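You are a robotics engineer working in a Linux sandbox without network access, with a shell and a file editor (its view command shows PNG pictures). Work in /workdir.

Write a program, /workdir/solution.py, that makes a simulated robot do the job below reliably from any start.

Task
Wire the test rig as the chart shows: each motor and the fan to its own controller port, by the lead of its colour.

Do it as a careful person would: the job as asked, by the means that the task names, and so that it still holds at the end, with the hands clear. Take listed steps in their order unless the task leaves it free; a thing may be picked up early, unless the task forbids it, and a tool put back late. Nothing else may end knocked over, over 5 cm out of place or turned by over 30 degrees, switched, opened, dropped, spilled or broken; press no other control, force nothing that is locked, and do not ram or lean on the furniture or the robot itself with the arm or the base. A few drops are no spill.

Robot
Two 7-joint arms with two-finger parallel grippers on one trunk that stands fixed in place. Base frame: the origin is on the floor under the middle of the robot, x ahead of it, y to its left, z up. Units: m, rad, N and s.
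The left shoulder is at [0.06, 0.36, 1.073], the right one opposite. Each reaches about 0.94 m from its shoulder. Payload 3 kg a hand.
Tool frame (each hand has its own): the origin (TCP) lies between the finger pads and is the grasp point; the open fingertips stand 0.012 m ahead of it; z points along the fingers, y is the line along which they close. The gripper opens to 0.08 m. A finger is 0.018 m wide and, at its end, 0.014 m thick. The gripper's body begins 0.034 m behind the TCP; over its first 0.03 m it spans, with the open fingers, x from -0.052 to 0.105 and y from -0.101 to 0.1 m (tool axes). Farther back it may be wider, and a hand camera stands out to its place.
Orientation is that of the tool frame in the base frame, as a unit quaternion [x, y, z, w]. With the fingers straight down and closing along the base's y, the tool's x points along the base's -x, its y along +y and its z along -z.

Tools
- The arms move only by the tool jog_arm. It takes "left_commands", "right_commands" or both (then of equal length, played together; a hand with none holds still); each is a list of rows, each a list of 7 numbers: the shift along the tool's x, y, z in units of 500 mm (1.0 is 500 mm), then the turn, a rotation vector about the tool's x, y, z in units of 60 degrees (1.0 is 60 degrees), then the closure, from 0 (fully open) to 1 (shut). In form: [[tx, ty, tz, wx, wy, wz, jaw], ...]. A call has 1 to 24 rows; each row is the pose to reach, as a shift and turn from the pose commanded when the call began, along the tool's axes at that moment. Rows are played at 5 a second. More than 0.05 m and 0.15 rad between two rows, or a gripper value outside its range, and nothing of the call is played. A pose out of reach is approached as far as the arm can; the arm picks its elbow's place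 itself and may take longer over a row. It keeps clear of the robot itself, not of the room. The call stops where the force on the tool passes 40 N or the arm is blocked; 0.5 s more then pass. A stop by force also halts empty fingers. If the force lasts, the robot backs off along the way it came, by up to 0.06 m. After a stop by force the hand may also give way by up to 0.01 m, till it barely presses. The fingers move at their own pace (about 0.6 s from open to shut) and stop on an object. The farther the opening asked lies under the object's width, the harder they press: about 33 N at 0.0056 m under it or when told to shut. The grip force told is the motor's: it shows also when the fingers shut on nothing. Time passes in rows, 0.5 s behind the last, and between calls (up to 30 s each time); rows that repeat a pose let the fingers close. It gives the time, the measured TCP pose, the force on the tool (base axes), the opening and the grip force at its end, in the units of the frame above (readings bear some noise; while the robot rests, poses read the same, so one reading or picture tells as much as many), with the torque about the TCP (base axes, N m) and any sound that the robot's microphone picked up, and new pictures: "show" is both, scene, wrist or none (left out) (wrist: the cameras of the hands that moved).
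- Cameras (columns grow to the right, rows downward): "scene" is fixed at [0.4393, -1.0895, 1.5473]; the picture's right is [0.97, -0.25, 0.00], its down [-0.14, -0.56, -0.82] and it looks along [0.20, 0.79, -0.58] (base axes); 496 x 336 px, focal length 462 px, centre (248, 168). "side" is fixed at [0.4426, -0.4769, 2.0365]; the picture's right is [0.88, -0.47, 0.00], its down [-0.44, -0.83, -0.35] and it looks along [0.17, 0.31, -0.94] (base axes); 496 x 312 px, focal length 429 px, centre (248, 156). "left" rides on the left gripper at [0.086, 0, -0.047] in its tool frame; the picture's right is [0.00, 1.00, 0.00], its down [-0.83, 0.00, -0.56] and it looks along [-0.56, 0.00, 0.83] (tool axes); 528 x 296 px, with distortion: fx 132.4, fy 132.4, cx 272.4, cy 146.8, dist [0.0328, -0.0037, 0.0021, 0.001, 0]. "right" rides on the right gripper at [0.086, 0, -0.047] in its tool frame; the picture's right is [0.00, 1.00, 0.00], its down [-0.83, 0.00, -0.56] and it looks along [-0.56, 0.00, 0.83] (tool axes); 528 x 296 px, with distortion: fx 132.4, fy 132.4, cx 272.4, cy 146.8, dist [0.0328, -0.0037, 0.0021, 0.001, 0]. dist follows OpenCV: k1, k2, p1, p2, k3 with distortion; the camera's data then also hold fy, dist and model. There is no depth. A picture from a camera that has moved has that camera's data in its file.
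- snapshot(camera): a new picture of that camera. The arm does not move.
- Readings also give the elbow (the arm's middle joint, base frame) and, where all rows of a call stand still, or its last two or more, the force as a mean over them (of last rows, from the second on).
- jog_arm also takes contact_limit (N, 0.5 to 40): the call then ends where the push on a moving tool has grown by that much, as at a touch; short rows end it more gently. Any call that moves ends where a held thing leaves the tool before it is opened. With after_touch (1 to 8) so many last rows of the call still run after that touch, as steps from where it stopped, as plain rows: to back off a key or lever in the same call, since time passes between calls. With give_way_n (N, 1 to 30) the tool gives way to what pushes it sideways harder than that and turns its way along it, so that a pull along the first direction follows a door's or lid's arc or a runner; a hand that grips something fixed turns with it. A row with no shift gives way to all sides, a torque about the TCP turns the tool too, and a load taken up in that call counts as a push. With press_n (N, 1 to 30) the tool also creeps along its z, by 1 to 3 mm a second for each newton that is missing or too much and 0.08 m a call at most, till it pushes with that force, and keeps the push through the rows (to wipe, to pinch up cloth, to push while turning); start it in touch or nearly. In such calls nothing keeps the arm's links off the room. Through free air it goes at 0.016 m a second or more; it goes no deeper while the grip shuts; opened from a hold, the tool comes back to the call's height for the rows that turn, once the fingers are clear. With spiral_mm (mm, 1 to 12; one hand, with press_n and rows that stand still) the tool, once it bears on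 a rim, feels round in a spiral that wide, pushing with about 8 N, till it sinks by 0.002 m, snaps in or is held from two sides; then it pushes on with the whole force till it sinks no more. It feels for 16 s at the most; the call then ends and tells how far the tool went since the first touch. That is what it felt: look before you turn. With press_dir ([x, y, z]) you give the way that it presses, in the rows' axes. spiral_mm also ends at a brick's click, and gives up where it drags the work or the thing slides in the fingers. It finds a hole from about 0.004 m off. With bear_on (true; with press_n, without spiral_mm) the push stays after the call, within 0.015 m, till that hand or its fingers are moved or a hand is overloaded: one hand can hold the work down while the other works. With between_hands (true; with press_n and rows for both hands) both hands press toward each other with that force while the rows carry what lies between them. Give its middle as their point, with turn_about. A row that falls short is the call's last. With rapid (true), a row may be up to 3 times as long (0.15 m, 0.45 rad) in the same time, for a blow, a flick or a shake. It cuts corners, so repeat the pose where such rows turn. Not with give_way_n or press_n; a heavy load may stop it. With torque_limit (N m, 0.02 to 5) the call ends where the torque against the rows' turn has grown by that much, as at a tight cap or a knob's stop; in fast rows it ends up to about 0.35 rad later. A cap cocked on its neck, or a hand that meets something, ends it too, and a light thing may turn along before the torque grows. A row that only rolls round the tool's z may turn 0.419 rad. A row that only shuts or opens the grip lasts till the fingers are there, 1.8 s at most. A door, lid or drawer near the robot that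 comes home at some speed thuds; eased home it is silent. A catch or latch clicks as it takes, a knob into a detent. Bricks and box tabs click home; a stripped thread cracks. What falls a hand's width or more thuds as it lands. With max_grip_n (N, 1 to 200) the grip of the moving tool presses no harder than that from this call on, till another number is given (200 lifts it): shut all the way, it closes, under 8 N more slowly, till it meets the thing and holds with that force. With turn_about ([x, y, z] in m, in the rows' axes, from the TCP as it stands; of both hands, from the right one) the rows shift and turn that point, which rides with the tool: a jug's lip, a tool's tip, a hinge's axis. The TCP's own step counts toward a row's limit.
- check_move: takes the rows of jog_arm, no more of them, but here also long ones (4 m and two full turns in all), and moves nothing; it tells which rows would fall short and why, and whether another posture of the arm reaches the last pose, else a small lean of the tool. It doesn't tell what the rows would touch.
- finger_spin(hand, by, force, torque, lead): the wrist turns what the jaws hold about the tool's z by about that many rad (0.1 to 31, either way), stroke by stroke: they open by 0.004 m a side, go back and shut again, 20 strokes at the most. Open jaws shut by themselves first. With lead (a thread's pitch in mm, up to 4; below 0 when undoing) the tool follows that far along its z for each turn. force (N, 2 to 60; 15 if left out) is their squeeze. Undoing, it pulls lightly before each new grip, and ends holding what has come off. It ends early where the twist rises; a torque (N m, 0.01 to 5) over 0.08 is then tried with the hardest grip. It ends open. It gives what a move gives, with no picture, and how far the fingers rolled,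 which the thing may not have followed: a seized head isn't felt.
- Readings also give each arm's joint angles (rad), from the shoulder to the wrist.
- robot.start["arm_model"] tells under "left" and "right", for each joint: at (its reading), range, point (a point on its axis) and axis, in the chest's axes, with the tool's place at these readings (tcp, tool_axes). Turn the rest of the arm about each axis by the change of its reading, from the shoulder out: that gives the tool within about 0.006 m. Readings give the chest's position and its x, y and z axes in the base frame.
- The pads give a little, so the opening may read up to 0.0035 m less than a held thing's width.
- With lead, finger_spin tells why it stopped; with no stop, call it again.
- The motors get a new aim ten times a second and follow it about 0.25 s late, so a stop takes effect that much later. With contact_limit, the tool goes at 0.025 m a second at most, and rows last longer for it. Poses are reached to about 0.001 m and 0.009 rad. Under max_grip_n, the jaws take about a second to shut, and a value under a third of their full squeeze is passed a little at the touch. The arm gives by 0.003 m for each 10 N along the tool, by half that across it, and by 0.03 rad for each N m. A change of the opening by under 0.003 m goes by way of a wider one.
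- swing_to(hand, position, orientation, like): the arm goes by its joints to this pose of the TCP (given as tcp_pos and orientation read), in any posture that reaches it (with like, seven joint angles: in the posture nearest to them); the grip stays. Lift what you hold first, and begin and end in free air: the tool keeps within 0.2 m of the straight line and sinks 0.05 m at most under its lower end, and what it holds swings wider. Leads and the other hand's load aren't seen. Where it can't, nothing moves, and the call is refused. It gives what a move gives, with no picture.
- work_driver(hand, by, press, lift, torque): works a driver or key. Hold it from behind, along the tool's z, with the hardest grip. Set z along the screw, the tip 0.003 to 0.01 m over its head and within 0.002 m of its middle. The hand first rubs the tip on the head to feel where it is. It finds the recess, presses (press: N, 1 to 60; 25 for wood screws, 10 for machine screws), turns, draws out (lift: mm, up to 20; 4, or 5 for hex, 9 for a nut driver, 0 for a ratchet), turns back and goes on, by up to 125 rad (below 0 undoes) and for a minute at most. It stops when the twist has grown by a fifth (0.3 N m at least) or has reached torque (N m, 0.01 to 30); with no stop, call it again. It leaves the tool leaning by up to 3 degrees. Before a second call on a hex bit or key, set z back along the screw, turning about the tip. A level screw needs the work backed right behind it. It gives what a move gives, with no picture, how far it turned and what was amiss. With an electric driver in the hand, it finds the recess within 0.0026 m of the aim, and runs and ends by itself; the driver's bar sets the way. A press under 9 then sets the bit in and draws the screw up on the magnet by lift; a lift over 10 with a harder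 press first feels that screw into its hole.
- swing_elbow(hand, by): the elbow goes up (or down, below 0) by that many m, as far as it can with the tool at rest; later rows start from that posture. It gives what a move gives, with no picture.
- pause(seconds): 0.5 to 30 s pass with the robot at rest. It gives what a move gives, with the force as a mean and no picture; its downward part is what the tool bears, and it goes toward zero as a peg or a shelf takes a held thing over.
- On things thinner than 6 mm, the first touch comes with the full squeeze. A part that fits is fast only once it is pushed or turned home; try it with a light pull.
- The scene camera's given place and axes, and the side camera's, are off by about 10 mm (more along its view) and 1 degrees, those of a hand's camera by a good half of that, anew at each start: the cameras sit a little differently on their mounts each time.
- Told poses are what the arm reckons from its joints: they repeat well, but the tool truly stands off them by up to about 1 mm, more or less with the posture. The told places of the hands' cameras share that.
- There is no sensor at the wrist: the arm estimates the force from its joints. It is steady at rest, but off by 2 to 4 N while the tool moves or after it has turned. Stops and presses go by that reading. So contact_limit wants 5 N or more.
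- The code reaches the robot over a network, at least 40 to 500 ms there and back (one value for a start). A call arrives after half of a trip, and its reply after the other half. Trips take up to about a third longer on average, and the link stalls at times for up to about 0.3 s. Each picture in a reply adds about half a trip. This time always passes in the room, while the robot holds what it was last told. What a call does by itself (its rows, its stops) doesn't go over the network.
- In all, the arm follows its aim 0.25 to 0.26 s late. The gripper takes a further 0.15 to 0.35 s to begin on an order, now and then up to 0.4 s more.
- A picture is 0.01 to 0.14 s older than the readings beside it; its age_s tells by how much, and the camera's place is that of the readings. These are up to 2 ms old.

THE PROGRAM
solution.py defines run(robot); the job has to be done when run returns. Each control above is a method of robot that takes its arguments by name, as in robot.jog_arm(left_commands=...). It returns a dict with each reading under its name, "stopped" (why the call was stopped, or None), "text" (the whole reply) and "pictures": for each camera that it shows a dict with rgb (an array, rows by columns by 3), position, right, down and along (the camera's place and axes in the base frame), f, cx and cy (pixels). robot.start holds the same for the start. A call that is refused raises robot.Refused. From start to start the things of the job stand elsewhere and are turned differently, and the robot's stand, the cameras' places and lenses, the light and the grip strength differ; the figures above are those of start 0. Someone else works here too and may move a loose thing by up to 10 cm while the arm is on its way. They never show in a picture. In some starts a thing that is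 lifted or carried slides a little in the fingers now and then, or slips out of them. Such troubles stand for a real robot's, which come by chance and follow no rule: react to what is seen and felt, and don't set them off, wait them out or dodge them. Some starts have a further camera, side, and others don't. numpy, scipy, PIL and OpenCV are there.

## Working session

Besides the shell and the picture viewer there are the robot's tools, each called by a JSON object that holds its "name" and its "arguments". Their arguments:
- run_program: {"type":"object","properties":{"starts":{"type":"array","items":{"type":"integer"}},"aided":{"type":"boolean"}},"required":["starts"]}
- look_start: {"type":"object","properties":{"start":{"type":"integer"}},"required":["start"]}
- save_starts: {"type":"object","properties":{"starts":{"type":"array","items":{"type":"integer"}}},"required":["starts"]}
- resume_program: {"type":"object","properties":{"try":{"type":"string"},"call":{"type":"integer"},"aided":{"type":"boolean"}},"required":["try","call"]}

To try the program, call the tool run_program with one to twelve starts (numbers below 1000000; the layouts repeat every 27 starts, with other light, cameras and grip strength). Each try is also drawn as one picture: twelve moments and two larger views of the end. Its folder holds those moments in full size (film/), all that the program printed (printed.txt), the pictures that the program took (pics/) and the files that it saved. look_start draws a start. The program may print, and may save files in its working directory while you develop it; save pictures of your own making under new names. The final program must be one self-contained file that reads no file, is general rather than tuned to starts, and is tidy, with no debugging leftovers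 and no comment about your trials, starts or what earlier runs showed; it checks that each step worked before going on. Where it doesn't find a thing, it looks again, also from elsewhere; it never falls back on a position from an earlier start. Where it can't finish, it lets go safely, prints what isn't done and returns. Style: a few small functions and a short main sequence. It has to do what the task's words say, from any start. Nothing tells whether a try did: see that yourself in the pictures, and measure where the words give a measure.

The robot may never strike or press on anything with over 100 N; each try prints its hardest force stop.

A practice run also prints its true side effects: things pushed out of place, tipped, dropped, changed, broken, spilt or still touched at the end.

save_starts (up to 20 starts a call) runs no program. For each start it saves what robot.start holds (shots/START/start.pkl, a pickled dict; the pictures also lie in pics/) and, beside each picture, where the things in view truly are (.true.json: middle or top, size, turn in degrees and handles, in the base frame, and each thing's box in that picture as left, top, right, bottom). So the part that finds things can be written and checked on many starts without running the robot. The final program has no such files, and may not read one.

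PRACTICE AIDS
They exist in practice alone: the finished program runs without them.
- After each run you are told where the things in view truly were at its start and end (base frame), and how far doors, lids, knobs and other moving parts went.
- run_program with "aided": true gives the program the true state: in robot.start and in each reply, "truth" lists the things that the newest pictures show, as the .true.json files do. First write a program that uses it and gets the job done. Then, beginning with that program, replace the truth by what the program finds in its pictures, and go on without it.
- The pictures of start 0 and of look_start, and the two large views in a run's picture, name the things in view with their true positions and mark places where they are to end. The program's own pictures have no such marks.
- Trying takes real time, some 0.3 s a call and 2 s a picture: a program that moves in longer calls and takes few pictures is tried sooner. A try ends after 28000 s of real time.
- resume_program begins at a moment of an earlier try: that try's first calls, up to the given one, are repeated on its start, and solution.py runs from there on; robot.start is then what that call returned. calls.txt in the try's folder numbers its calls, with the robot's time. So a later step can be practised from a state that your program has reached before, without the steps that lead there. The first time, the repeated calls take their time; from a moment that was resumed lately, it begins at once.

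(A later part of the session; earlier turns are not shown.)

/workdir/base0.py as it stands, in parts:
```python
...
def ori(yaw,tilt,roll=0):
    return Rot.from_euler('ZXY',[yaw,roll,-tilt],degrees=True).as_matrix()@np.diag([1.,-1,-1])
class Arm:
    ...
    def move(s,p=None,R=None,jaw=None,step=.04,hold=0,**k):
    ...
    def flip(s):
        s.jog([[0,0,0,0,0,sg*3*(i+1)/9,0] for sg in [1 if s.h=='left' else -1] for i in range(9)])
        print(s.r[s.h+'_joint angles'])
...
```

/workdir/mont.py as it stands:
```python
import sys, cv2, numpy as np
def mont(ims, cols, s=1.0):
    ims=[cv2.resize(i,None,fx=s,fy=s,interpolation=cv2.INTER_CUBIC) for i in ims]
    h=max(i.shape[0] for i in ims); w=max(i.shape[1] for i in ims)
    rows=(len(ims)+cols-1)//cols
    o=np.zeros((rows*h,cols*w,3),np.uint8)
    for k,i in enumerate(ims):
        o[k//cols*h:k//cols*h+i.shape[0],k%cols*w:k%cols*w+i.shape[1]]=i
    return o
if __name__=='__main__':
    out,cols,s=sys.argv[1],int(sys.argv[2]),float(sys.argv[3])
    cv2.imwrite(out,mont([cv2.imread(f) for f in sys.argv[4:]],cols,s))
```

View /workdir/v/a.png

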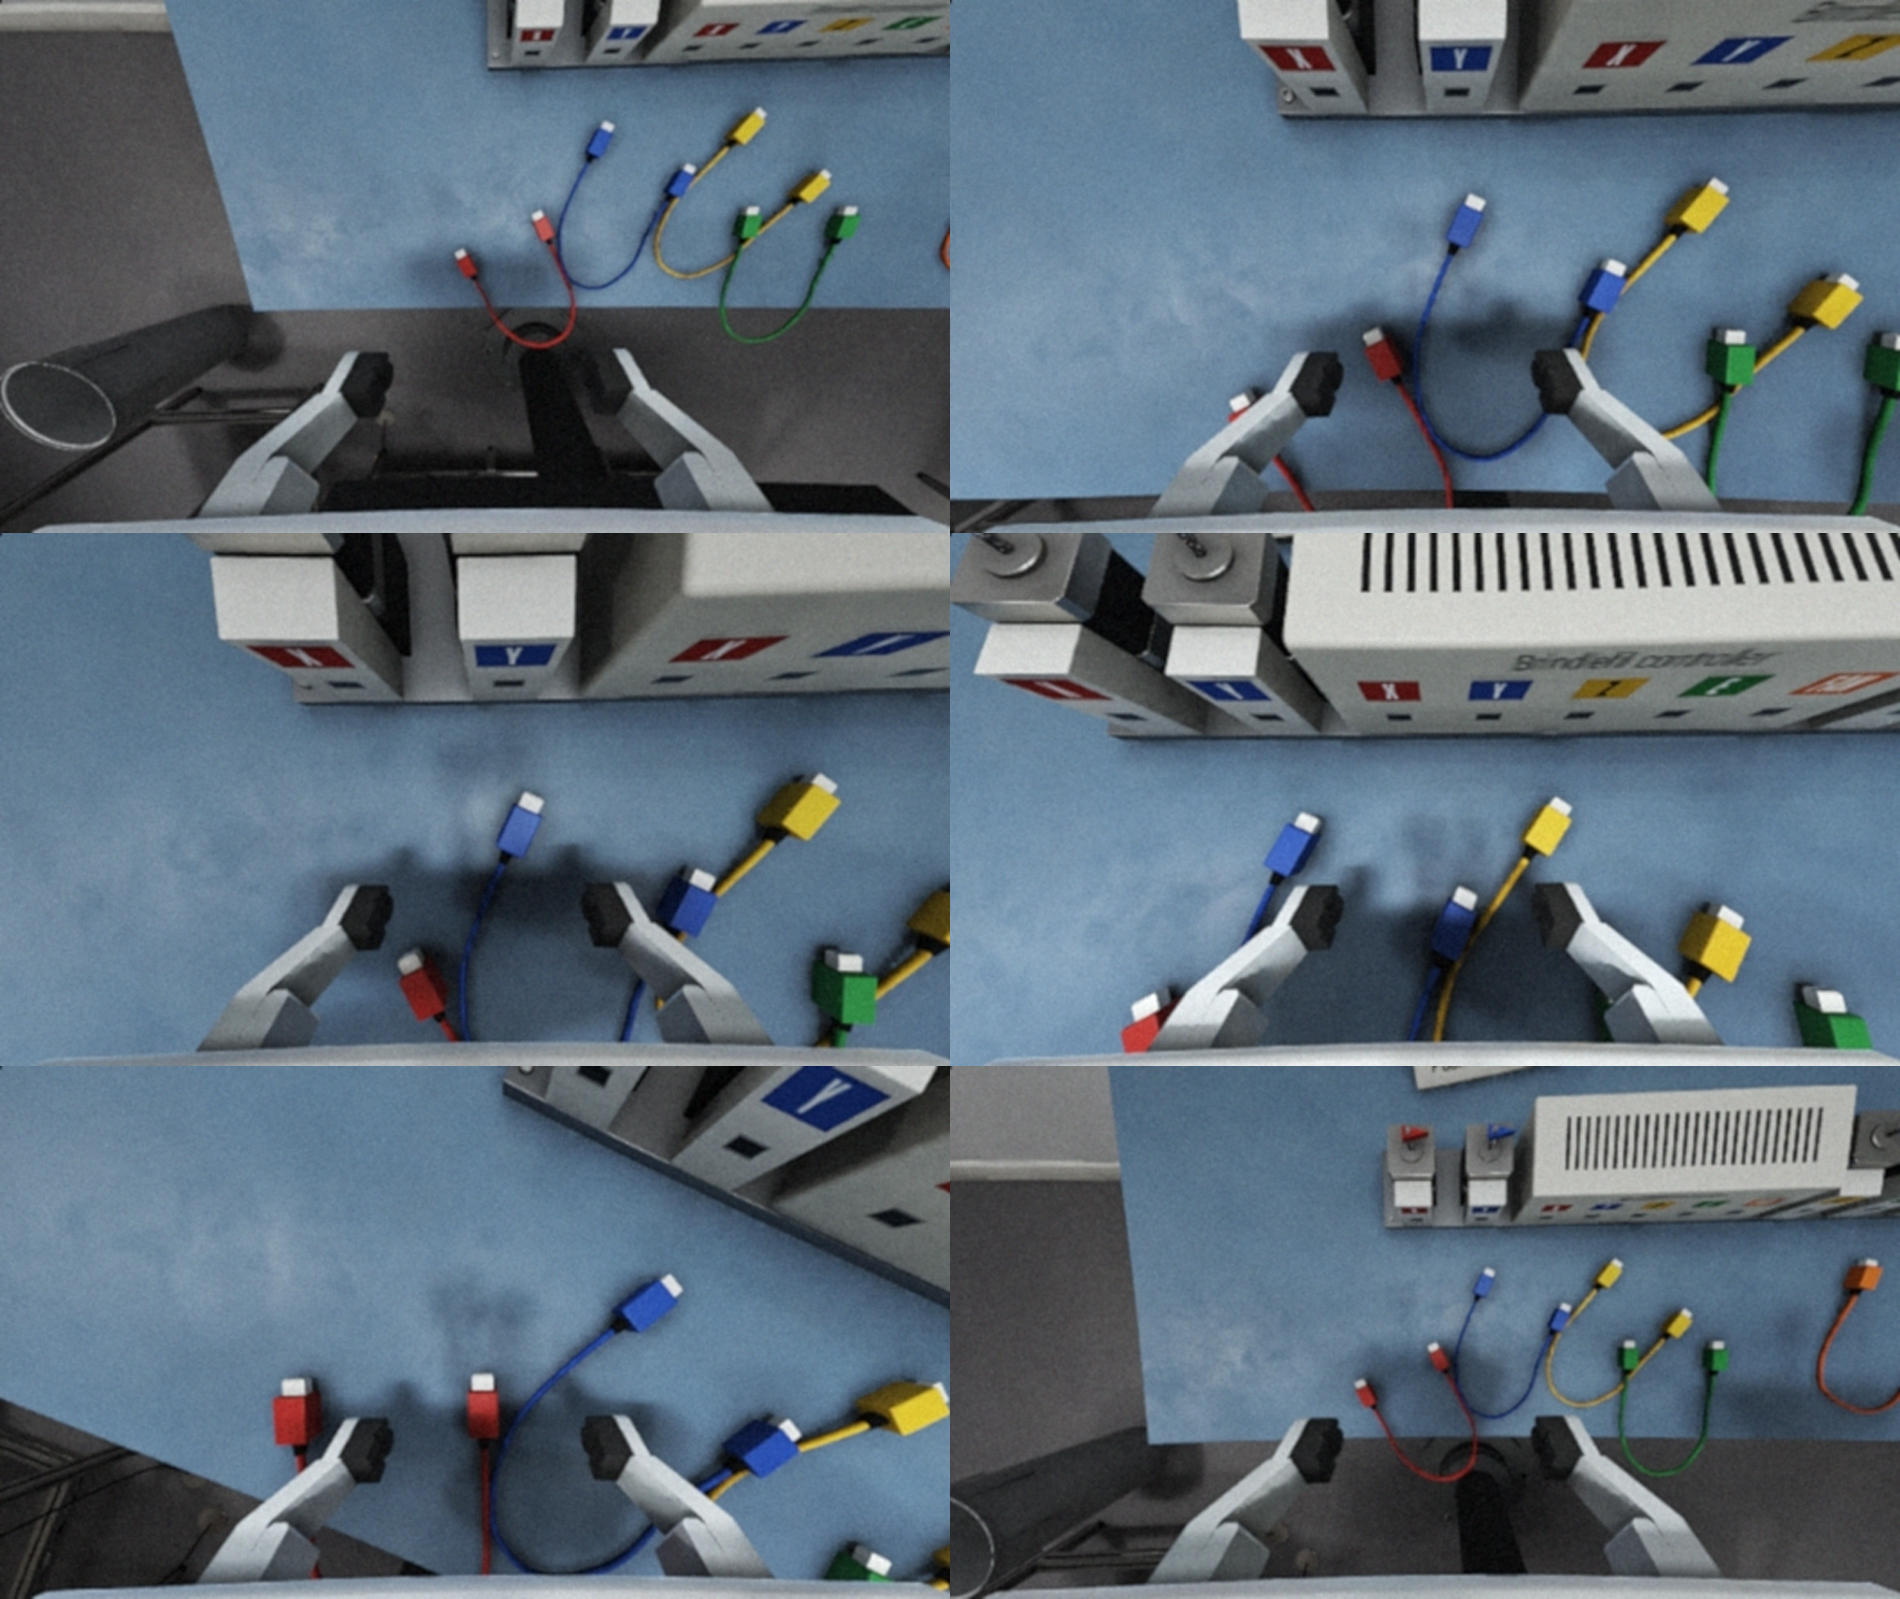

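```bash
cd /workdir; d=runs/003_start0; python mont.py v/a.png 2 1.8 $d/pics/007_scene.png $d/pics/011_right.png $d/pics/012_scene.png $d/film/05_13s.png; python -c "
import cv2;print(cv2.imread('$d/film/05_13s.png').shape,cv2.imread('$d/film.png').shape)
import pickle,numpy as np
from scipy.spatial.transform import Rotation as Rot
np.set_printoptions(precision=4,suppress=True,linewidth=200)
L=pickle.load(open('$d/log.pkl','rb'))
for d in L:
  for h in ('left','right'):
    if h in d['pictures']:
        p=d['pictures'][h];R=Rot.from_quat(d[h+'_orientation']).as_matrix()
        print(h,R.T@(p['position']-d[h+'_tcp_pos']),R.T@p['along'],R.T@p['right'],p['age_s'])
print(L[5].keys());print(L[5]['truth'])
"
```

```text
(400, 640, 3) (1000, 1280, 3)
left [ 0.0856 -0.0001 -0.0471] [-0.5631 -0.0002  0.8265] [-0.0017  1.     -0.001 ] 0.095
right [ 0.0851 -0.0001 -0.0472] [-0.5631  0.0011  0.8264] [ 0.      1.     -0.0013] 0.088
left [ 0.0856 -0.0001 -0.0471] [-0.5631 -0.0002  0.8265] [-0.0017  1.     -0.001 ] 0.095
right [ 0.0851 -0.0001 -0.0472] [-0.5631  0.0011  0.8264] [ 0.      1.     -0.0013] 0.088
left [ 0.0864  0.0001 -0.0471] [-0.5622 -0.0021  0.827 ] [-0.0005  1.      0.0023] 0.09
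right [ 0.0861  0.0003 -0.0476] [-0.5614 -0.0024  0.8275] [-0.0004  1.      0.0027] 0.084
left [ 0.0859  0.     -0.047 ] [-0.5618 -0.0016  0.8272] [-0.0009  1.      0.0013] 0.089
left [ 0.086   0.     -0.0472] [-0.5611 -0.0013  0.8278] [-0.0019  1.      0.0003] 0.071
left [ 0.086  -0.     -0.0473] [-0.5615  0.0005  0.8275] [-0.0003  1.     -0.0008] 0.089
left [ 0.0858  0.0001 -0.0475] [-0.5614  0.      0.8275] [-0.0005  1.     -0.0005] 0.081
left [ 0.0857  0.0003 -0.0475] [-0.5616 -0.0014  0.8274] [-0.0018  1.      0.0005] 0.089
right [ 0.086   0.0004 -0.0473] [-0.561   0.      0.8277] [-0.0005  1.     -0.0002] 0.069
right [ 0.0855  0.0005 -0.0474] [-0.5614  0.0011  0.8276] [-0.0006  1.     -0.0019] 0.091
dict_keys(['stopped', 'text', 'time_s', 'left_tcp_pos', 'left_orientation', 'left_ft_force', 'left_ft_torque', 'left_gripper_width', 'left_gripper_force', 'left_joint angles', 'left_elbow', 'right_tcp_pos', 'right_orientation', 'right_ft_force', 'right_ft_torque', 'right_gripper_width', 'right_gripper_force', 'right_joint angles', 'right_elbow', "right joints allow a turn about the tool's z of", 'chest position', 'chest axes', 'truth', 'pictures'])
[{'name': 'red lead', 'centre': [0.533, 0.142, 0.741], 'corners': [[0.506, 0.095, 0.74], [0.621, 0.129, 0.746], [0.577, 0.219, 0.747], [0.483, 0.153, 0.737]], 'top_z': 0.747}, {'name': 'red plug', 'centre': [0.593, 0.227, 0.746], 'size': [0.016, 0.013, 0.041], 'yaw': -64.0, 'tilt': 90, 'foot_top_z': [0.74, 0.753]}, {'name': 'red plug', 'centre': [0.637, 0.137, 0.746], 'size': [0.016, 0.013, 0.041], 'yaw': -64.0, 'tilt': 90, 'foot_top_z': [0.74, 0.753]}, {'name': 'blue lead', 'centre': [0.619, 0.07, 0.743], 'corners': [[0.667, 0.001, 0.746], [0.709, 0.091, 0.746], [0.587, 0.108, 0.742], [0.563, 0.059, 0.742]], 'top_z': 0.746},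 {'name': 'blue plug', 'centre': [0.726, 0.083, 0.746], 'size': [0.016, 0.013, 0.041], 'yaw': -115.0, 'tilt': 90, 'foot_top_z': [0.74, 0.753]}, {'name': 'blue plug', 'centre': [0.684, -0.007, 0.746], 'size': [0.016, 0.013, 0.041], 'yaw': -115.0, 'tilt': 90, 'foot_top_z': [0.74, 0.753]}, {'name': 'yellow lead', 'centre': [0.632, -0.048, 0.743], 'corners': [[0.661, -0.132, 0.746], [0.72, -0.051, 0.746], [0.618, 0.002, 0.742], [0.578, -0.046, 0.742]], 'top_z': 0.746}, {'name': 'yellow plug', 'centre': [0.735, -0.062, 0.746], 'size': [0.016, 0.013, 0.041], 'yaw': -126.0, 'tilt': 90, 'foot_top_z': [0.74, 0.753]}, {'name': 'yellow plug', 'centre': [0.676, -0.143, 0.746], 'size': [0.016, 0.013, 0.041], 'yaw': -126.0, 'tilt': 90, 'foot_top_z': [0.74, 0.753]}, {'name': 'green lead', 'centre': [0.545, -0.138, 0.742], 'corners': [[0.5, -0.167, 0.74], [0.618, -0.189, 0.746], [0.619, -0.09, 0.747], [0.505, -0.105, 0.74]], 'top_z': 0.747}, {'name': 'green plug', 'centre': [0.638, -0.09, 0.747], 'size': [0.016, 0.013, 0.041], 'yaw': -91.0, 'tilt': 89, 'foot_top_z': [0.74, 0.754]}, {'name': 'green plug', 'centre': [0.636, -0.19, 0.746], 'size': [0.016, 0.013, 0.041], 'yaw': -91.0, 'tilt': 90, 'foot_top_z': [0.74, 0.753]}, {'name': 'orange lead', 'centre': [0.627, -0.364, 0.743], 'corners': [[0.683, -0.432, 0.746], [0.71, -0.335, 0.746], [0.603, -0.316, 0.742], [0.578, -0.39, 0.742]], 'top_z': 0.746}, {'name': 'orange plug', 'centre': [0.728, -0.34, 0.746], 'size': [0.016, 0.013, 0.041], 'yaw': -106.0, 'tilt': 90, 'foot_top_z': [0.74, 0.753]}, {'name': 'orange plug', 'centre': [0.701, -0.437, 0.746], 'size': [0.016, 0.013, 0.041], 'yaw': -106.0, 'tilt': 90, 'foot_top_z': [0.74, 0.753]}]
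```

View /workdir/v/a.png

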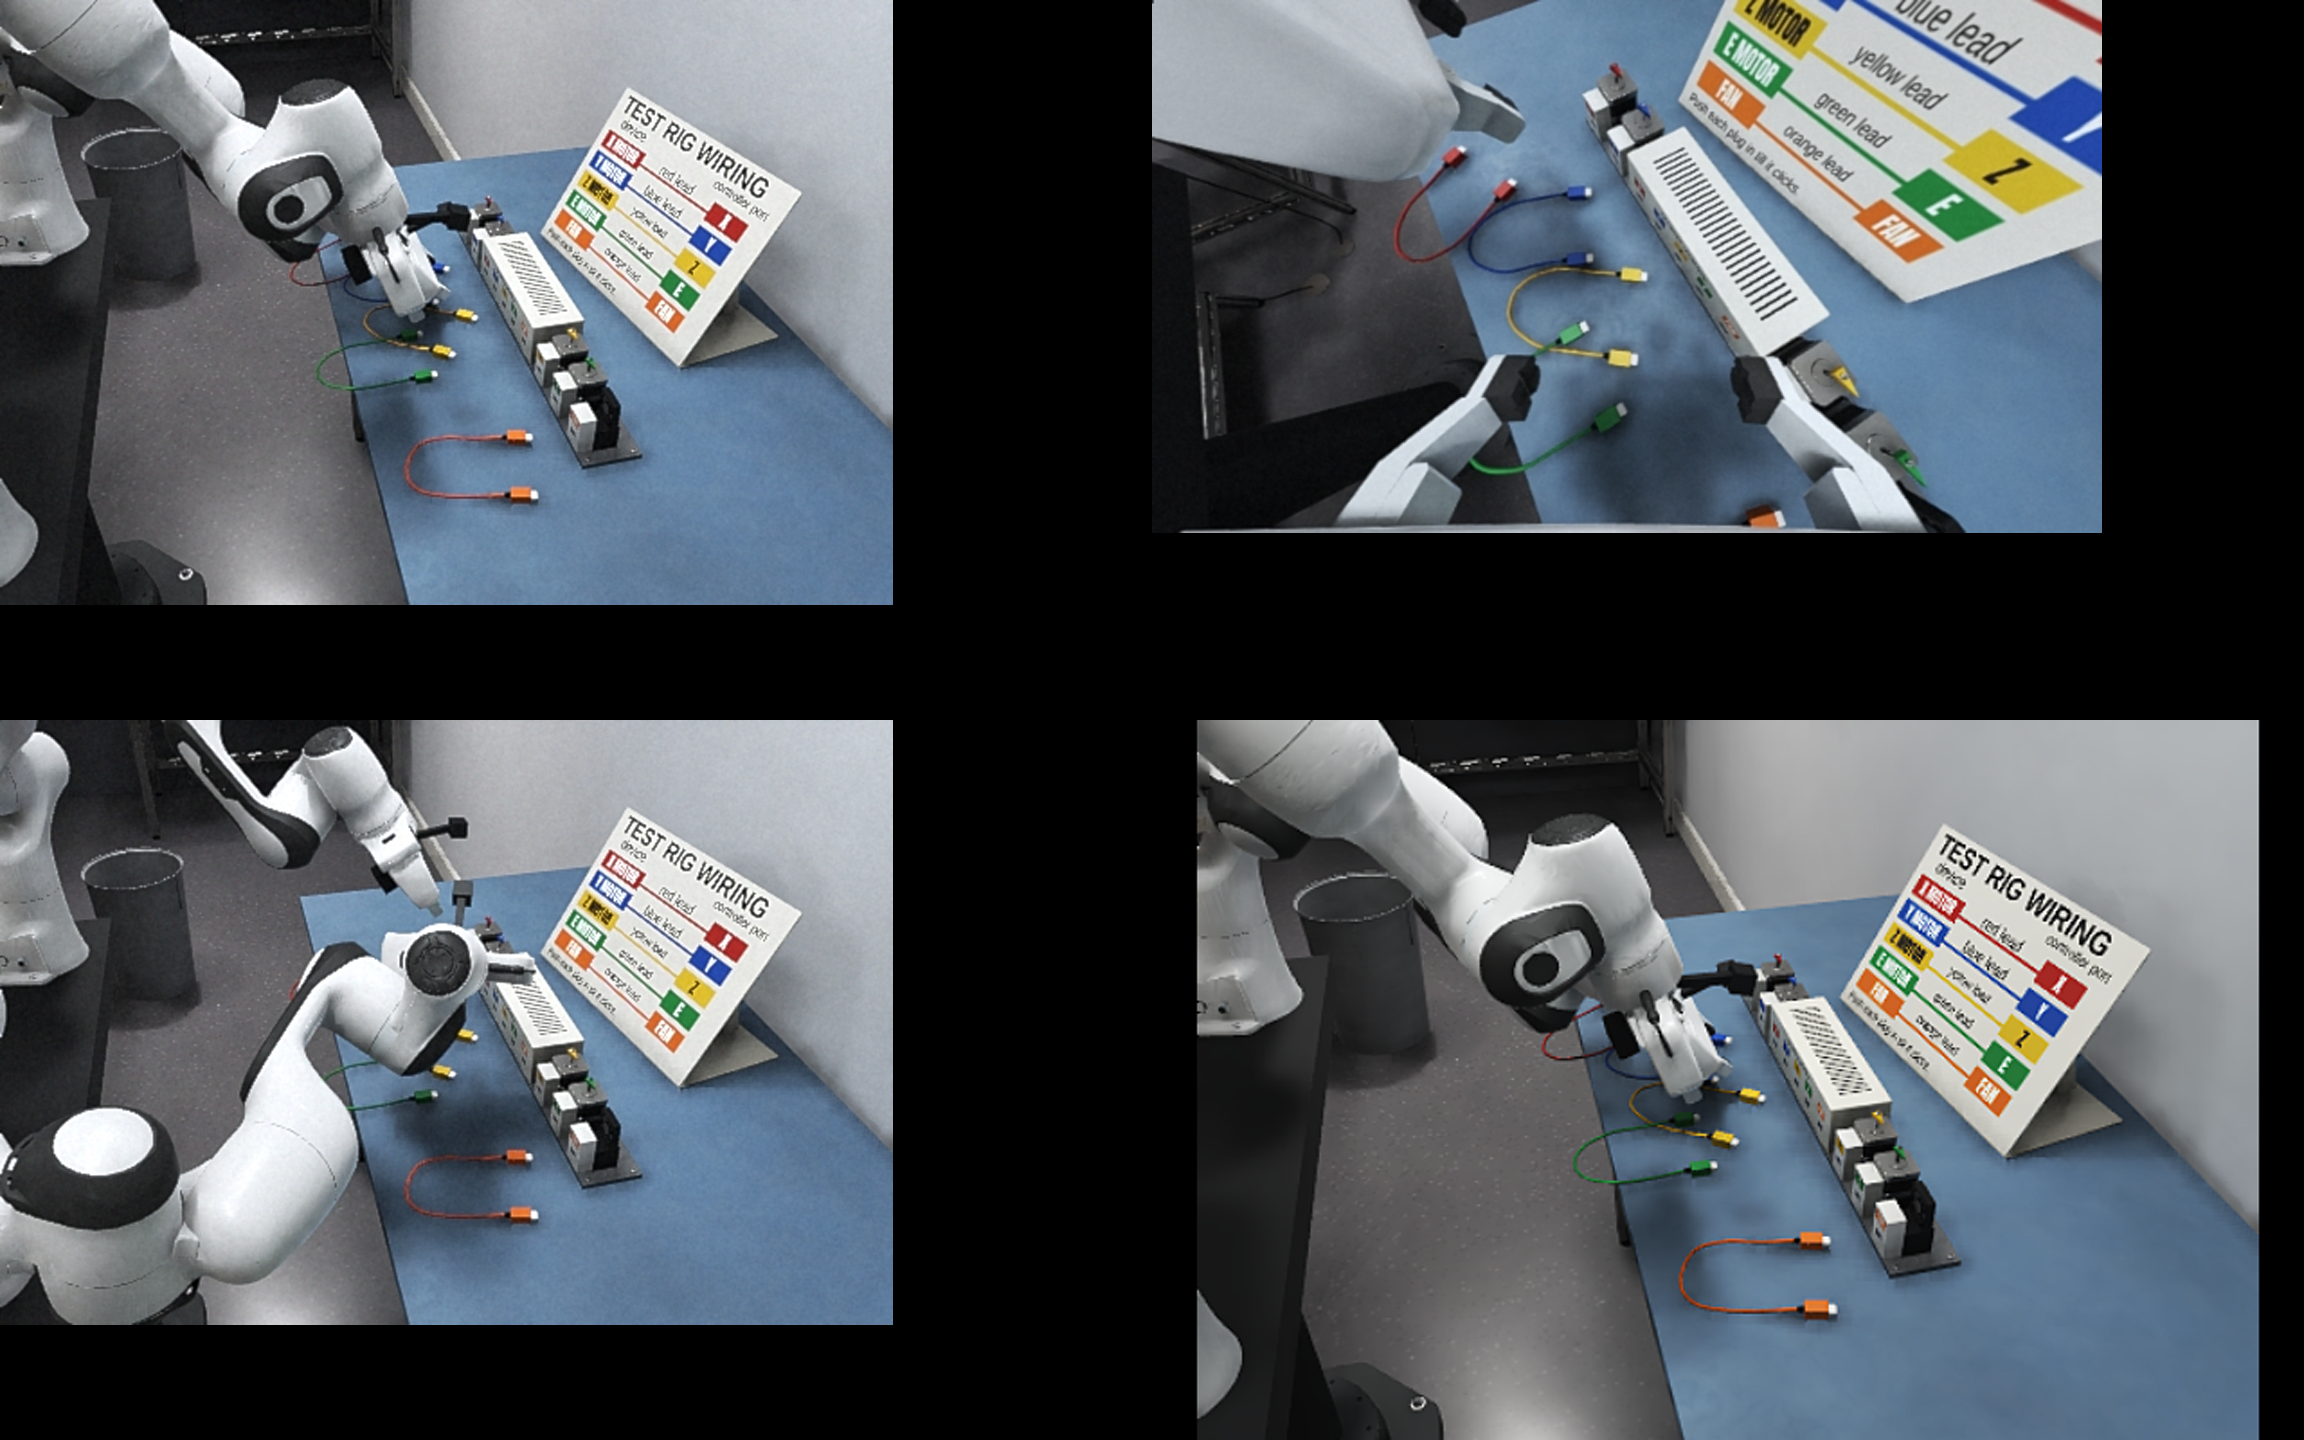

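```bash
cd /workdir; cat base0.py - > solution.py <<'E'
def main(robot):
    L,R=Arm(robot,'left'),Arm(robot,'right')
    L.flip();R.flip()
    for A,sg in ((L,1),(R,-1)):
        A.move([.55,.42*sg,1.0],ori(0,20))
    for A,sg,y0 in ((L,1,.10),(R,-1,-.18)):
        for x,y,z,yaw,tilt,roll in [(.66,0,.93,0,30,0),(.70,.08,.80,0,30,0),(.72,0,.80,0,30,0),(.70,-.08,.80,0,30,0),(.68,-.1,.80,0,45,0),
              (.68,.04,.80,0,45,0),(.70,.12,.80,-40,35,0),(.70,0,.80,-40,35,0),(.70,-.08,.80,40,30,0),(.72,0,.83,0,25,20),(.72,0,.83,0,25,-20),(.73,0,.85,0,10,0)]:
            A.move([x,y0+sg*y,z],ori(yaw*sg,tilt,roll),hold=1,show='wrist')
        A.move([.55,.42*sg,1.0],ori(0,20))
E
```

```text
(no output)
```

{"name": "run_program", "arguments": {"starts": [0,8,13,10], "aided": true}}

```text
start 0: the program ran to its end; ended at 59 s after 30 calls; force stops 0; side effects: none; picture: runs/004_start0/film.png
truly, at the start (base frame, m): red lead middle [0.533, 0.142, 0.741]; red plug middle [0.593, 0.227, 0.746], turned -64.0 degrees; red plug middle [0.637, 0.137, 0.746], turned -64.0 degrees; blue lead middle [0.619, 0.07, 0.743]; blue plug middle [0.726, 0.083, 0.746], turned -115.0 degrees; blue plug middle [0.684, -0.007, 0.746], turned -115.0 degrees; yellow lead middle [0.632, -0.048, 0.743]; yellow plug middle [0.735, -0.062, 0.746], turned -126.0 degrees; yellow plug middle [0.676, -0.143, 0.746], turned -126.0 degrees; green lead middle [0.545, -0.138, 0.742]; green plug middle [0.638, -0.09, 0.747], turned -91.0 degrees; green plug middle [0.636, -0.19, 0.746], turned -91.0 degrees; orange lead middle [0.627, -0.364, 0.743]; orange plug middle [0.728, -0.34, 0.746], turned -106.0 degrees; orange plug middle [0.701, -0.437, 0.746], turned -106.0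 degrees
truly, at the end (base frame, m): red lead middle [0.533, 0.142, 0.741]; red plug middle [0.593, 0.227, 0.746], turned -64.0 degrees; red plug middle [0.637, 0.137, 0.746], turned -64.0 degrees; blue lead middle [0.619, 0.07, 0.743]; blue plug middle [0.726, 0.083, 0.746], turned -115.0 degrees; blue plug middle [0.684, -0.007, 0.746], turned -115.0 degrees; yellow lead middle [0.632, -0.048, 0.743]; yellow plug middle [0.735, -0.062, 0.746], turned -126.0 degrees; yellow plug middle [0.676, -0.143, 0.746], turned -126.0 degrees; green lead middle [0.545, -0.138, 0.742]; green plug middle [0.638, -0.09, 0.747], turned -91.0 degrees; green plug middle [0.636, -0.19, 0.746], turned -91.0 degrees; orange lead middle [0.627, -0.364, 0.743]; orange plug middle [0.728, -0.34, 0.746], turned -106.0 degrees; orange plug middle [0.701, -0.437, 0.746], turned -106.0 degrees
, -0.546, -0.113]
left t 29.6 to [0.73 0.1  0.85] err [ -9.1   0.1 -18.5] [-0.3309 -0.2438  0.0398] F [-1.6, 1.2, -1.7] w 0.08 None [0.34, 1.014, -0.105, 1.098, -2.667, -0.572, 0.035]
left t 32.1 to [0.55 0.42 1.  ] err [ 32.1 -64.2 -34.6] [-0.0662 -0.0253  0.0066] F [-2.7, -1.5, -1.6] w 0.08 None [0.147, 0.298, -0.234, 1.923, -2.859, -0.572, -0.258]
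right t 34.5 to [ 0.66 -0.18  0.93] err [-0.5  0.8 -0.5] [-0.001   0.0036  0.0039] F [1.4, -5.6, 1.4] w 0.08 None [0.913, 0.374, -0.592, 2.264, 0.115, 0.077, -2.854]
right t 36.2 to [ 0.7  -0.26  0.8 ] err [ 0.6 -0.5  1.2] [ 0.0016 -0.0047 -0.0058] F [1.6, -6.5, 0.9] w 0.08 None [0.353, 0.681, -0.175, 2.124, 0.086, -0.168, -2.979]
right t 37.9 to [ 0.72 -0.18  0.8 ] err [-0.7  0.2 -0.5] [ 0.0048 -0.0003  0.0054] F [1.9, -5.9, 2.1] w 0.08 None [0.581, 0.764, -0.272, 1.974, 0.265, -0.066, -2.986]
right t 39.4 to [ 0.7 -0.1  0.8] err [ 0.2  0.5 -0.8] [-0.0028  0.0036 -0.0049] F [2.6, -6.6, 1.7] w 0.08 None [0.836, 0.813, -0.412, 1.929, 0.283, 0.007, -2.81]
right t 40.9 to [ 0.68 -0.08  0.8 ] err [ 0.1 -0.   0.4] [-0.0041 -0.0005  0.0048] F [1.7, -7.0, 1.5] w 0.08 None [1.061, 0.932, -0.559, 2.016, 0.377, -0.321, -2.704]
right t 42.6 to [ 0.68 -0.22  0.8 ] err [-0.2 -1.  -0.5] [ 0.0018 -0.0031  0.0008] F [2.7, -5.4, 1.3] w 0.08 None [0.681, 0.812, -0.424, 2.206, 0.072, -0.553, -2.724]
right t 45.0 to [ 0.7 -0.3  0.8] err [-0.7  0.2  0. ] [-0.0042  0.0036  0.0034] F [2.4, -5.8, 1.8] w 0.08 None [-0.866, 1.023, 0.801, 1.977, -1.26, 0.115, -3.065]
right t 46.6 to [ 0.7  -0.18  0.8 ] err [1.1 0.7 0.7] [-0.0013 -0.0029 -0.0058] F [0.6, -6.0, 1.4] w 0.08 None [-0.494, 0.946, 0.628, 1.873, -1.429, 0.035, -2.613]
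right t 49.7 to [ 0.7 -0.1  0.8] err [-0.7 -0.5  0.3] [ 0.0021  0.006  -0.0036] F [1.4, -5.7, 1.5] w 0.08 None [-0.047, 0.881, 0.604, 1.679, -1.335, 0.915, -1.124]
right t 52.1 to [ 0.72 -0.18  0.83] err [0.8 0.6 0.4] [ 0.006  -0.0045  0.0039] F [0.9, -5.0, 2.2] w 0.08 None [-0.59, 0.96, 0.792, 1.866, -1.302, 0.227, -2.016]
right t 54.2 to [ 0.72 -0.18  0.83] err [ 0.  -0.8 -0.5] [-0.0031 -0.0018  0.0005] F [2.2, -5.6, 1.4] w 0.08 None [-0.234, 0.794, 0.637, 1.785, -1.422, 0.827, -1.932]
right t 55.9 to [ 0.73 -0.18  0.85] err [ 0.4 -0.4  0.4] [ 0.0043  0.0023 -0.0036] F [1.7, -5.3, 2.6] w 0.08 None [-0.454, 0.901, 0.848, 1.7, -0.974, 0.81, -2.313]
right t 58.6 to [ 0.55 -0.42  1.  ] err [-0.9  0.1 -0.1] [-0.0043 -0.0049  0.0013] F [0.5, -4.0, 1.4] w 0.08 None [-2.058, 0.513, 1.876, 2.541, -0.862, 0.555, -2.672]

start 8: the program ran to its end; ended at 62 s after 30 calls; force stops 0; side effects: none; picture: runs/004_start8/film.png
truly, at the start (base frame, m): red lead middle [0.522, 0.119, 0.742]; red plug middle [0.609, 0.177, 0.746], turned -85.0 degrees; red plug middle [0.617, 0.077, 0.746], turned -84.0 degrees; blue lead middle [0.56, 0.049, 0.743]; blue plug middle [0.628, 0.126, 0.746], turned -75.0 degrees; blue plug middle [0.668, 0.012, 0.747], turned -85.0 degrees; yellow lead middle [0.651, -0.002, 0.743]; yellow plug middle [0.714, 0.081, 0.746], turned -68.0 degrees; yellow plug middle [0.755, -0.01, 0.746], turned -65.0 degrees; green lead middle [0.654, -0.189, 0.743]; green plug middle [0.742, -0.132, 0.746], turned -84.0 degrees; green plug middle [0.748, -0.232, 0.746], turned -87.0 degrees; orange lead middle [0.635, -0.23, 0.744]; orange plug middle [0.731, -0.191, 0.746], turned -96.0 degrees; orange plug middle [0.72, -0.29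, 0.746], turned -96.0 degrees
truly, at the end (base frame, m): red lead middle [0.522, 0.119, 0.742]; red plug middle [0.609, 0.177, 0.746], turned -85.0 degrees; red plug middle [0.617, 0.077, 0.746], turned -84.0 degrees; blue lead middle [0.56, 0.049, 0.743]; blue plug middle [0.628, 0.126, 0.746], turned -75.0 degrees; blue plug middle [0.668, 0.012, 0.747], turned -85.0 degrees; yellow lead middle [0.651, -0.002, 0.743]; yellow plug middle [0.714, 0.081, 0.746], turned -68.0 degrees; yellow plug middle [0.755, -0.01, 0.746], turned -65.0 degrees; green lead middle [0.654, -0.189, 0.743]; green plug middle [0.742, -0.132, 0.746], turned -84.0 degrees; green plug middle [0.748, -0.232, 0.746], turned -87.0 degrees; orange lead middle [0.635, -0.23, 0.744]; orange plug middle [0.731, -0.191, 0.746], turned -96.0 degrees; orange plug middle [0.72, -0.29, 0.746], turned -96.0 degrees
.9 to [0.73 0.1  0.85] err [ -8.9  -1.4 -18.8] [-0.3249 -0.2459  0.0403] F [-3.0, 1.2, 4.3] w 0.0799 None [0.346, 1.016, -0.105, 1.091, -2.683, -0.572, 0.052]
left t 33.6 to [0.55 0.42 1.  ] err [ 34.9 -66.6 -37.1] [-0.0733 -0.0253  0.0013] F [-2.7, -0.1, 5.2] w 0.0799 None [0.12, 0.309, -0.202, 1.915, -2.859, -0.569, -0.258]
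right t 35.9 to [ 0.66 -0.18  0.93] err [ 1.5 -0.5 -0.8] [ 0.0016 -0.0047 -0.0058] F [1.7, -1.3, 0.2] w 0.0799 None [0.335, 0.316, -0.105, 2.211, -0.724, 0.138, -2.196]
right t 37.8 to [ 0.7  -0.26  0.8 ] err [-0.4 -1.   0.4] [-0.0005  0.0036  0.0019] F [1.7, -0.7, -0.2] w 0.0799 None [0.297, 0.688, -0.265, 2.04, -0.848, -0.136, -2.14]
right t 39.4 to [ 0.72 -0.18  0.8 ] err [ 0.2  1.1 -0.1] [-0.0025  0.0036  0.0014] F [1.4, -0.2, 0.2] w 0.0799 None [0.403, 0.742, -0.22, 1.922, -0.696, -0.016, -2.166]
right t 41.1 to [ 0.7 -0.1  0.8] err [0.2 0.5 0.3] [ 0.0039 -0.0066  0.001 ] F [1.8, -1.1, -1.0] w 0.0799 None [0.595, 0.757, -0.284, 1.892, -0.689, 0.028, -2.021]
right t 42.7 to [ 0.68 -0.08  0.8 ] err [ 0.3 -1.1  0.5] [-0.0029  0.004  -0.0034] F [0.1, -2.3, -1.9] w 0.0799 None [1.201, 1.044, -0.904, 1.99, -0.572, -0.325, -1.667]
right t 44.6 to [ 0.68 -0.22  0.8 ] err [ 0.   0.2 -0.4] [ 0.0018 -0.0005  0.0008] F [0.3, -1.2, -0.6] w 0.0799 None [0.93, 0.948, -0.78, 2.185, -0.333, -0.571, -2.159]
right t 47.1 to [ 0.7 -0.3  0.8] err [-0.2  0.1  0.2] [-0.0011 -0.0014 -0.0008] F [0.9, -0.5, 0.5] w 0.0799 None [-0.126, 0.88, -0.042, 1.614, -1.953, -0.515, -1.873]
right t 48.9 to [ 0.7  -0.18  0.8 ] err [0.3 0.3 0.2] [-0.0019  0.001  -0.0012] F [0.4, -0.1, -1.6] w 0.0799 None [0.096, 0.874, -0.056, 1.599, -1.925, -0.41, -1.71]
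right t 52.1 to [ 0.7 -0.1  0.8] err [-0.8 -0.5 -0.4] [ 0.0003  0.0026 -0.0014] F [2.8, -0.1, 0.1] w 0.0799 None [0.41, 0.764, 0.035, 1.714, -0.92, 0.639, -1.258]
right t 54.6 to [ 0.72 -0.18  0.83] err [ 0.4  0.5 -0.1] [ 0.0023 -0.0006  0.0037] F [1.9, -1.7, -0.1] w 0.0799 None [-0.391, 0.82, 0.569, 1.922, -0.916, 0.07, -2.238]
right t 56.8 to [ 0.72 -0.18  0.83] err [ 0.1 -0.3  0.1] [-0.0034 -0.0034  0.0028] F [1.9, -0.2, -1.7] w 0.0799 None [0.101, 0.682, 0.229, 1.805, -1.169, 0.618, -1.995]
right t 58.7 to [ 0.73 -0.18  0.85] err [0.1 0.4 0.3] [ 0.0042 -0.0037 -0.0016] F [2.4, -2.4, -1.5] w 0.0799 None [-0.211, 0.744, 0.531, 1.738, -0.648, 0.649, -2.466]
right t 61.5 to [ 0.55 -0.42  1.  ] err [0.4 0.5 0.3] [0.0036 0.0053 0.0027] F [1.2, -1.7, 0.5] w 0.0799 None [-0.801, -0.225, 0.71, 2.576, 0.438, 0.428, -3.594]

start 13: the program ran to its end; ended at 68 s after 30 calls; force stops 0; side effects: none; picture: runs/004_start13/film.png
truly, at the start (base frame, m): red lead middle [0.557, 0.045, 0.743]; red plug middle [0.628, 0.121, 0.746], turned -72.0 degrees; red plug middle [0.66, 0.026, 0.746], turned -72.0 degrees; blue lead middle [0.676, 0.1, 0.743]; blue plug middle [0.772, 0.109, 0.746], turned -114.0 degrees; blue plug middle [0.732, 0.018, 0.746], turned -114.0 degrees; yellow lead middle [0.621, -0.052, 0.743]; yellow plug middle [0.724, -0.037, 0.746], turned -110.0 degrees; yellow plug middle [0.689, -0.131, 0.746], turned -110.0 degrees; green lead middle [0.596, -0.236, 0.743]; green plug middle [0.692, -0.196, 0.746], turned -97.0 degrees; green plug middle [0.681, -0.296, 0.746], turned -96.0 degrees; orange lead middle [0.593, -0.402, 0.743]; orange plug middle [0.69, -0.365, 0.746], turned -98.0 degrees; orange plug middle [0.676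, -0.464, 0.746], turned -98.0 degrees
truly, at the end (base frame, m): red lead middle [0.557, 0.045, 0.743]; red plug middle [0.628, 0.121, 0.746], turned -72.0 degrees; red plug middle [0.66, 0.026, 0.746], turned -72.0 degrees; blue lead middle [0.676, 0.1, 0.743]; blue plug middle [0.772, 0.109, 0.746], turned -114.0 degrees; blue plug middle [0.732, 0.018, 0.746], turned -114.0 degrees; yellow lead middle [0.621, -0.052, 0.743]; yellow plug middle [0.724, -0.037, 0.746], turned -110.0 degrees; yellow plug middle [0.689, -0.131, 0.746], turned -110.0 degrees; green lead middle [0.596, -0.236, 0.743]; green plug middle [0.692, -0.196, 0.746], turned -97.0 degrees; green plug middle [0.681, -0.296, 0.746], turned -96.0 degrees; orange lead middle [0.593, -0.402, 0.743]; orange plug middle [0.69, -0.365, 0.746], turned -98.0 degrees; orange plug middle [0.676, -0.464, 0.746], turned -98.0 degrees
 0.1  0.85] err [-11.4   0.6 -18. ] [-0.3091 -0.2398  0.0437] F [-0.2, 1.8, -3.0] w 0.0799 None [0.316, 1.011, -0.023, 1.086, -2.838, -0.569, 0.164]
left t 37.6 to [0.55 0.42 1.  ] err [ 32.3 -63.5 -36. ] [-0.0639 -0.0233  0.005 ] F [0.4, 0.1, -1.6] w 0.0799 None [0.155, 0.304, -0.246, 1.923, -2.854, -0.572, -0.265]
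right t 40.2 to [ 0.66 -0.18  0.93] err [ 1.1 -0.5 -0.9] [-0.0063 -0.0047  0.0004] F [0.7, 0.1, -4.3] w 0.0799 None [0.635, 0.332, -0.382, 2.244, -0.421, 0.087, -2.428]
right t 42.2 to [ 0.7  -0.26  0.8 ] err [-0.4 -0.3  0.3] [ 0.003  -0.0022 -0.0033] F [1.9, 0.3, -3.3] w 0.0799 None [0.346, 0.684, -0.258, 2.103, -0.442, -0.168, -2.498]
right t 44.1 to [ 0.72 -0.18  0.8 ] err [ 0.5  0.3 -0.7] [ 0.003  -0.0022 -0.0033] F [0.7, -0.1, -3.0] w 0.0799 None [0.506, 0.752, -0.279, 1.969, -0.29, -0.063, -2.496]
right t 46.1 to [ 0.7 -0.1  0.8] err [ 0.1  0.2 -0.1] [-0.0054  0.006   0.0048] F [0.0, 1.5, -2.4] w 0.0799 None [0.705, 0.773, -0.353, 1.932, -0.274, 0.005, -2.368]
right t 47.9 to [ 0.68 -0.08  0.8 ] err [-0.2 -0.   0.5] [0.0037 0.0014 0.0015] F [1.0, 1.5, -1.9] w 0.0799 None [1.138, 0.976, -0.74, 2.037, -0.12, -0.318, -2.166]
right t 50.0 to [ 0.68 -0.22  0.8 ] err [-0.4 -1.3 -0.3] [0.0018 0.0014 0.0008] F [0.3, 1.7, -3.0] w 0.0799 None [0.901, 0.923, -0.737, 2.192, -0.283, -0.562, -2.234]
right t 52.7 to [ 0.7 -0.3  0.8] err [-0.5  1.   0.8] [-0.0004 -0.0052 -0.0053] F [-0.8, 0.3, -4.3] w 0.0799 None [-0.126, 0.873, -0.044, 1.63, -1.925, -0.508, -1.899]
right t 54.6 to [ 0.7  -0.18  0.8 ] err [ 0.   0.4 -0.9] [-0.0053  0.0011  0.0027] F [2.1, 0.5, -4.7] w 0.0799 None [0.112, 0.876, -0.075, 1.595, -1.916, -0.421, -1.714]
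right t 58.1 to [ 0.7 -0.1  0.8] err [ 0.  -0.6  0.5] [-0.0009  0.005  -0.002 ] F [0.4, -1.3, -3.4] w 0.0799 None [0.421, 0.763, 0.024, 1.714, -0.902, 0.637, -1.271]
right t 60.9 to [ 0.72 -0.18  0.83] err [-0.3 -0.1  0. ] [ 0.0042 -0.0107  0.0023] F [-0.4, -0.7, -4.2] w 0.0799 None [-0.379, 0.815, 0.552, 1.927, -0.922, 0.051, -2.224]
right t 63.3 to [ 0.72 -0.18  0.83] err [0.3 0.2 0.4] [-0.0015  0.0048  0.0018] F [0.6, 1.3, -4.7] w 0.0799 None [0.101, 0.684, 0.232, 1.801, -1.15, 0.625, -2.012]
right t 65.4 to [ 0.73 -0.18  0.85] err [ 0.1 -0.6 -0.5] [-0.0015 -0.0017 -0.0062] F [0.3, -0.1, -4.2] w 0.0799 None [-0.204, 0.742, 0.524, 1.737, -0.649, 0.654, -2.463]
right t 68.3 to [ 0.55 -0.42  1.  ] err [ 0.7 -0.5 -0.6] [0.0029 0.0013 0.0066] F [2.2, 0.9, -4.6] w 0.0799 None [-0.796, -0.222, 0.703, 2.578, 0.442, 0.421, -3.604]

start 10: the program ran to its end; ended at 57 s after 30 calls; force stops 0; side effects: none; picture: runs/004_start10/film.png
truly, at the start (base frame, m): red lead middle [0.668, 0.222, 0.743]; red plug middle [0.731, 0.305, 0.746], turned -66.0 degrees; red plug middle [0.772, 0.213, 0.746], turned -66.0 degrees; blue lead middle [0.645, 0.082, 0.743]; blue plug middle [0.726, 0.148, 0.746], turned -80.0 degrees; blue plug middle [0.744, 0.049, 0.746], turned -80.0 degrees; yellow lead middle [0.654, -0.048, 0.743]; yellow plug middle [0.749, -0.005, 0.746], turned -94.0 degrees; yellow plug middle [0.741, -0.105, 0.746], turned -94.0 degrees; green lead middle [0.635, -0.102, 0.744]; green plug middle [0.731, -0.061, 0.746], turned -95.0 degrees; green plug middle [0.721, -0.161, 0.746], turned -95.0 degrees; orange lead middle [0.538, -0.212, 0.742]; orange plug middle [0.642, -0.209, 0.746], turned -117.0 degrees; orange plug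 middle [0.597, -0.298, 0.746], turned -117.0 degrees
truly, at the end (base frame, m): red lead middle [0.668, 0.222, 0.743]; red plug middle [0.731, 0.305, 0.746], turned -66.0 degrees; red plug middle [0.772, 0.213, 0.746], turned -66.0 degrees; blue lead middle [0.645, 0.082, 0.743]; blue plug middle [0.726, 0.148, 0.746], turned -80.0 degrees; blue plug middle [0.744, 0.049, 0.746], turned -80.0 degrees; yellow lead middle [0.654, -0.048, 0.743]; yellow plug middle [0.749, -0.005, 0.746], turned -94.0 degrees; yellow plug middle [0.741, -0.105, 0.746], turned -94.0 degrees; green lead middle [0.635, -0.102, 0.744]; green plug middle [0.731, -0.061, 0.746], turned -95.0 degrees; green plug middle [0.721, -0.161, 0.746], turned -95.0 degrees; orange lead middle [0.538, -0.212, 0.742]; orange plug middle [0.642, -0.209, 0.746], turned -117.0 degrees; orange plug middle [0.597, -0.298, 0.746], turned -117.0 degrees
t t 28.0 to [0.73 0.1  0.85] err [-11.5   0.8 -18.6] [-0.3109 -0.2417  0.0415] F [1.3, 3.2, -2.1] w 0.0799 None [0.302, 1.009, 0.003, 1.087, -2.871, -0.564, 0.18]
left t 30.9 to [0.55 0.42 1.  ] err [ 38.2 -72.1 -38.9] [-0.0737 -0.0253  0.0033] F [3.9, 0.8, -2.1] w 0.0799 None [0.145, 0.321, -0.218, 1.904, -2.854, -0.569, -0.25]
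right t 33.2 to [ 0.66 -0.18  0.93] err [-0.6  0.3 -0.1] [0.0033 0.0036 0.003 ] F [1.0, 1.4, -0.5] w 0.0799 None [0.654, 0.328, -0.389, 2.255, -0.335, 0.087, -2.501]
right t 35.6 to [ 0.7  -0.26  0.8 ] err [ 0.2 -1.   0.7] [-0.0005 -0.0047  0.0019] F [0.7, 1.5, -0.7] w 0.0799 None [0.349, 0.684, -0.253, 2.108, -0.372, -0.171, -2.567]
right t 37.0 to [ 0.72 -0.18  0.8 ] err [ 0.2 -0.1 -0.2] [ 0.     -0.0022  0.    ] F [1.0, 0.7, -0.4] w 0.0799 None [0.52, 0.752, -0.283, 1.974, -0.218, -0.065, -2.56]
right t 38.4 to [ 0.7 -0.1  0.8] err [ 0.1 -0.3 -0.2] [ 0.     -0.0047  0.    ] F [0.1, 1.7, -0.1] w 0.0799 None [0.733, 0.78, -0.37, 1.939, -0.192, -0.009, -2.424]
right t 39.5 to [ 0.68 -0.08  0.8 ] err [0.1 1.1 0.6] [ 0.0008  0.0058 -0.0018] F [0.3, 0.4, -0.5] w 0.0799 None [1.129, 0.965, -0.714, 2.035, -0.051, -0.305, -2.241]
right t 41.1 to [ 0.68 -0.22  0.8 ] err [-0.3 -0.7  0.5] [0.     0.0014 0.    ] F [1.3, 2.3, 0.3] w 0.0799 None [0.862, 0.892, -0.681, 2.199, -0.211, -0.552, -2.334]
right t 43.5 to [ 0.7 -0.3  0.8] err [0.7 0.1 0. ] [ 0.0001 -0.0009  0.0016] F [0.2, 2.2, -0.5] w 0.0799 None [-0.208, 0.89, 0.072, 1.578, -2.114, -0.471, -1.765]
right t 44.9 to [ 0.7  -0.18  0.8 ] err [ 0.   0.8 -0.3] [-0.0017 -0.0016  0.001 ] F [1.1, 1.8, -1.3] w 0.0799 None [0.033, 0.88, 0.033, 1.571, -2.066, -0.375, -1.613]
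right t 48.2 to [ 0.7 -0.1  0.8] err [ 0.1 -0.9 -0.3] [-0.0042  0.0057 -0.0055] F [0.7, 1.3, -1.3] w 0.0799 None [0.438, 0.766, 0.005, 1.71, -0.883, 0.635, -1.279]
right t 50.4 to [ 0.72 -0.18  0.83] err [ 0.2 -0.5  0. ] [ 0.0022 -0.0044  0.003 ] F [0.7, 2.8, -0.5] w 0.0799 None [-0.382, 0.815, 0.559, 1.925, -0.902, 0.059, -2.246]
right t 52.4 to [ 0.72 -0.18  0.83] err [ 0.   0.2 -0.1] [ 0.0054 -0.0014  0.0002] F [0.1, 1.1, 0.1] w 0.0799 None [0.113, 0.682, 0.213, 1.806, -1.15, 0.607, -2.002]
right t 54.0 to [ 0.73 -0.18  0.85] err [ 0.  -0.1 -0.2] [-0.0042  0.0043  0.0016] F [-0.3, 1.5, -1.6] w 0.0799 None [-0.195, 0.74, 0.517, 1.731, -0.634, 0.661, -2.48]
right t 56.6 to [ 0.55 -0.42  1.  ] err [-0.6  1.8 -0.1] [-0.0016 -0.0029 -0.0023] F [0.7, 2.6, -0.7] w 0.0799 None [-0.773, -0.227, 0.688, 2.588, 0.431, 0.407, -3.581]
```

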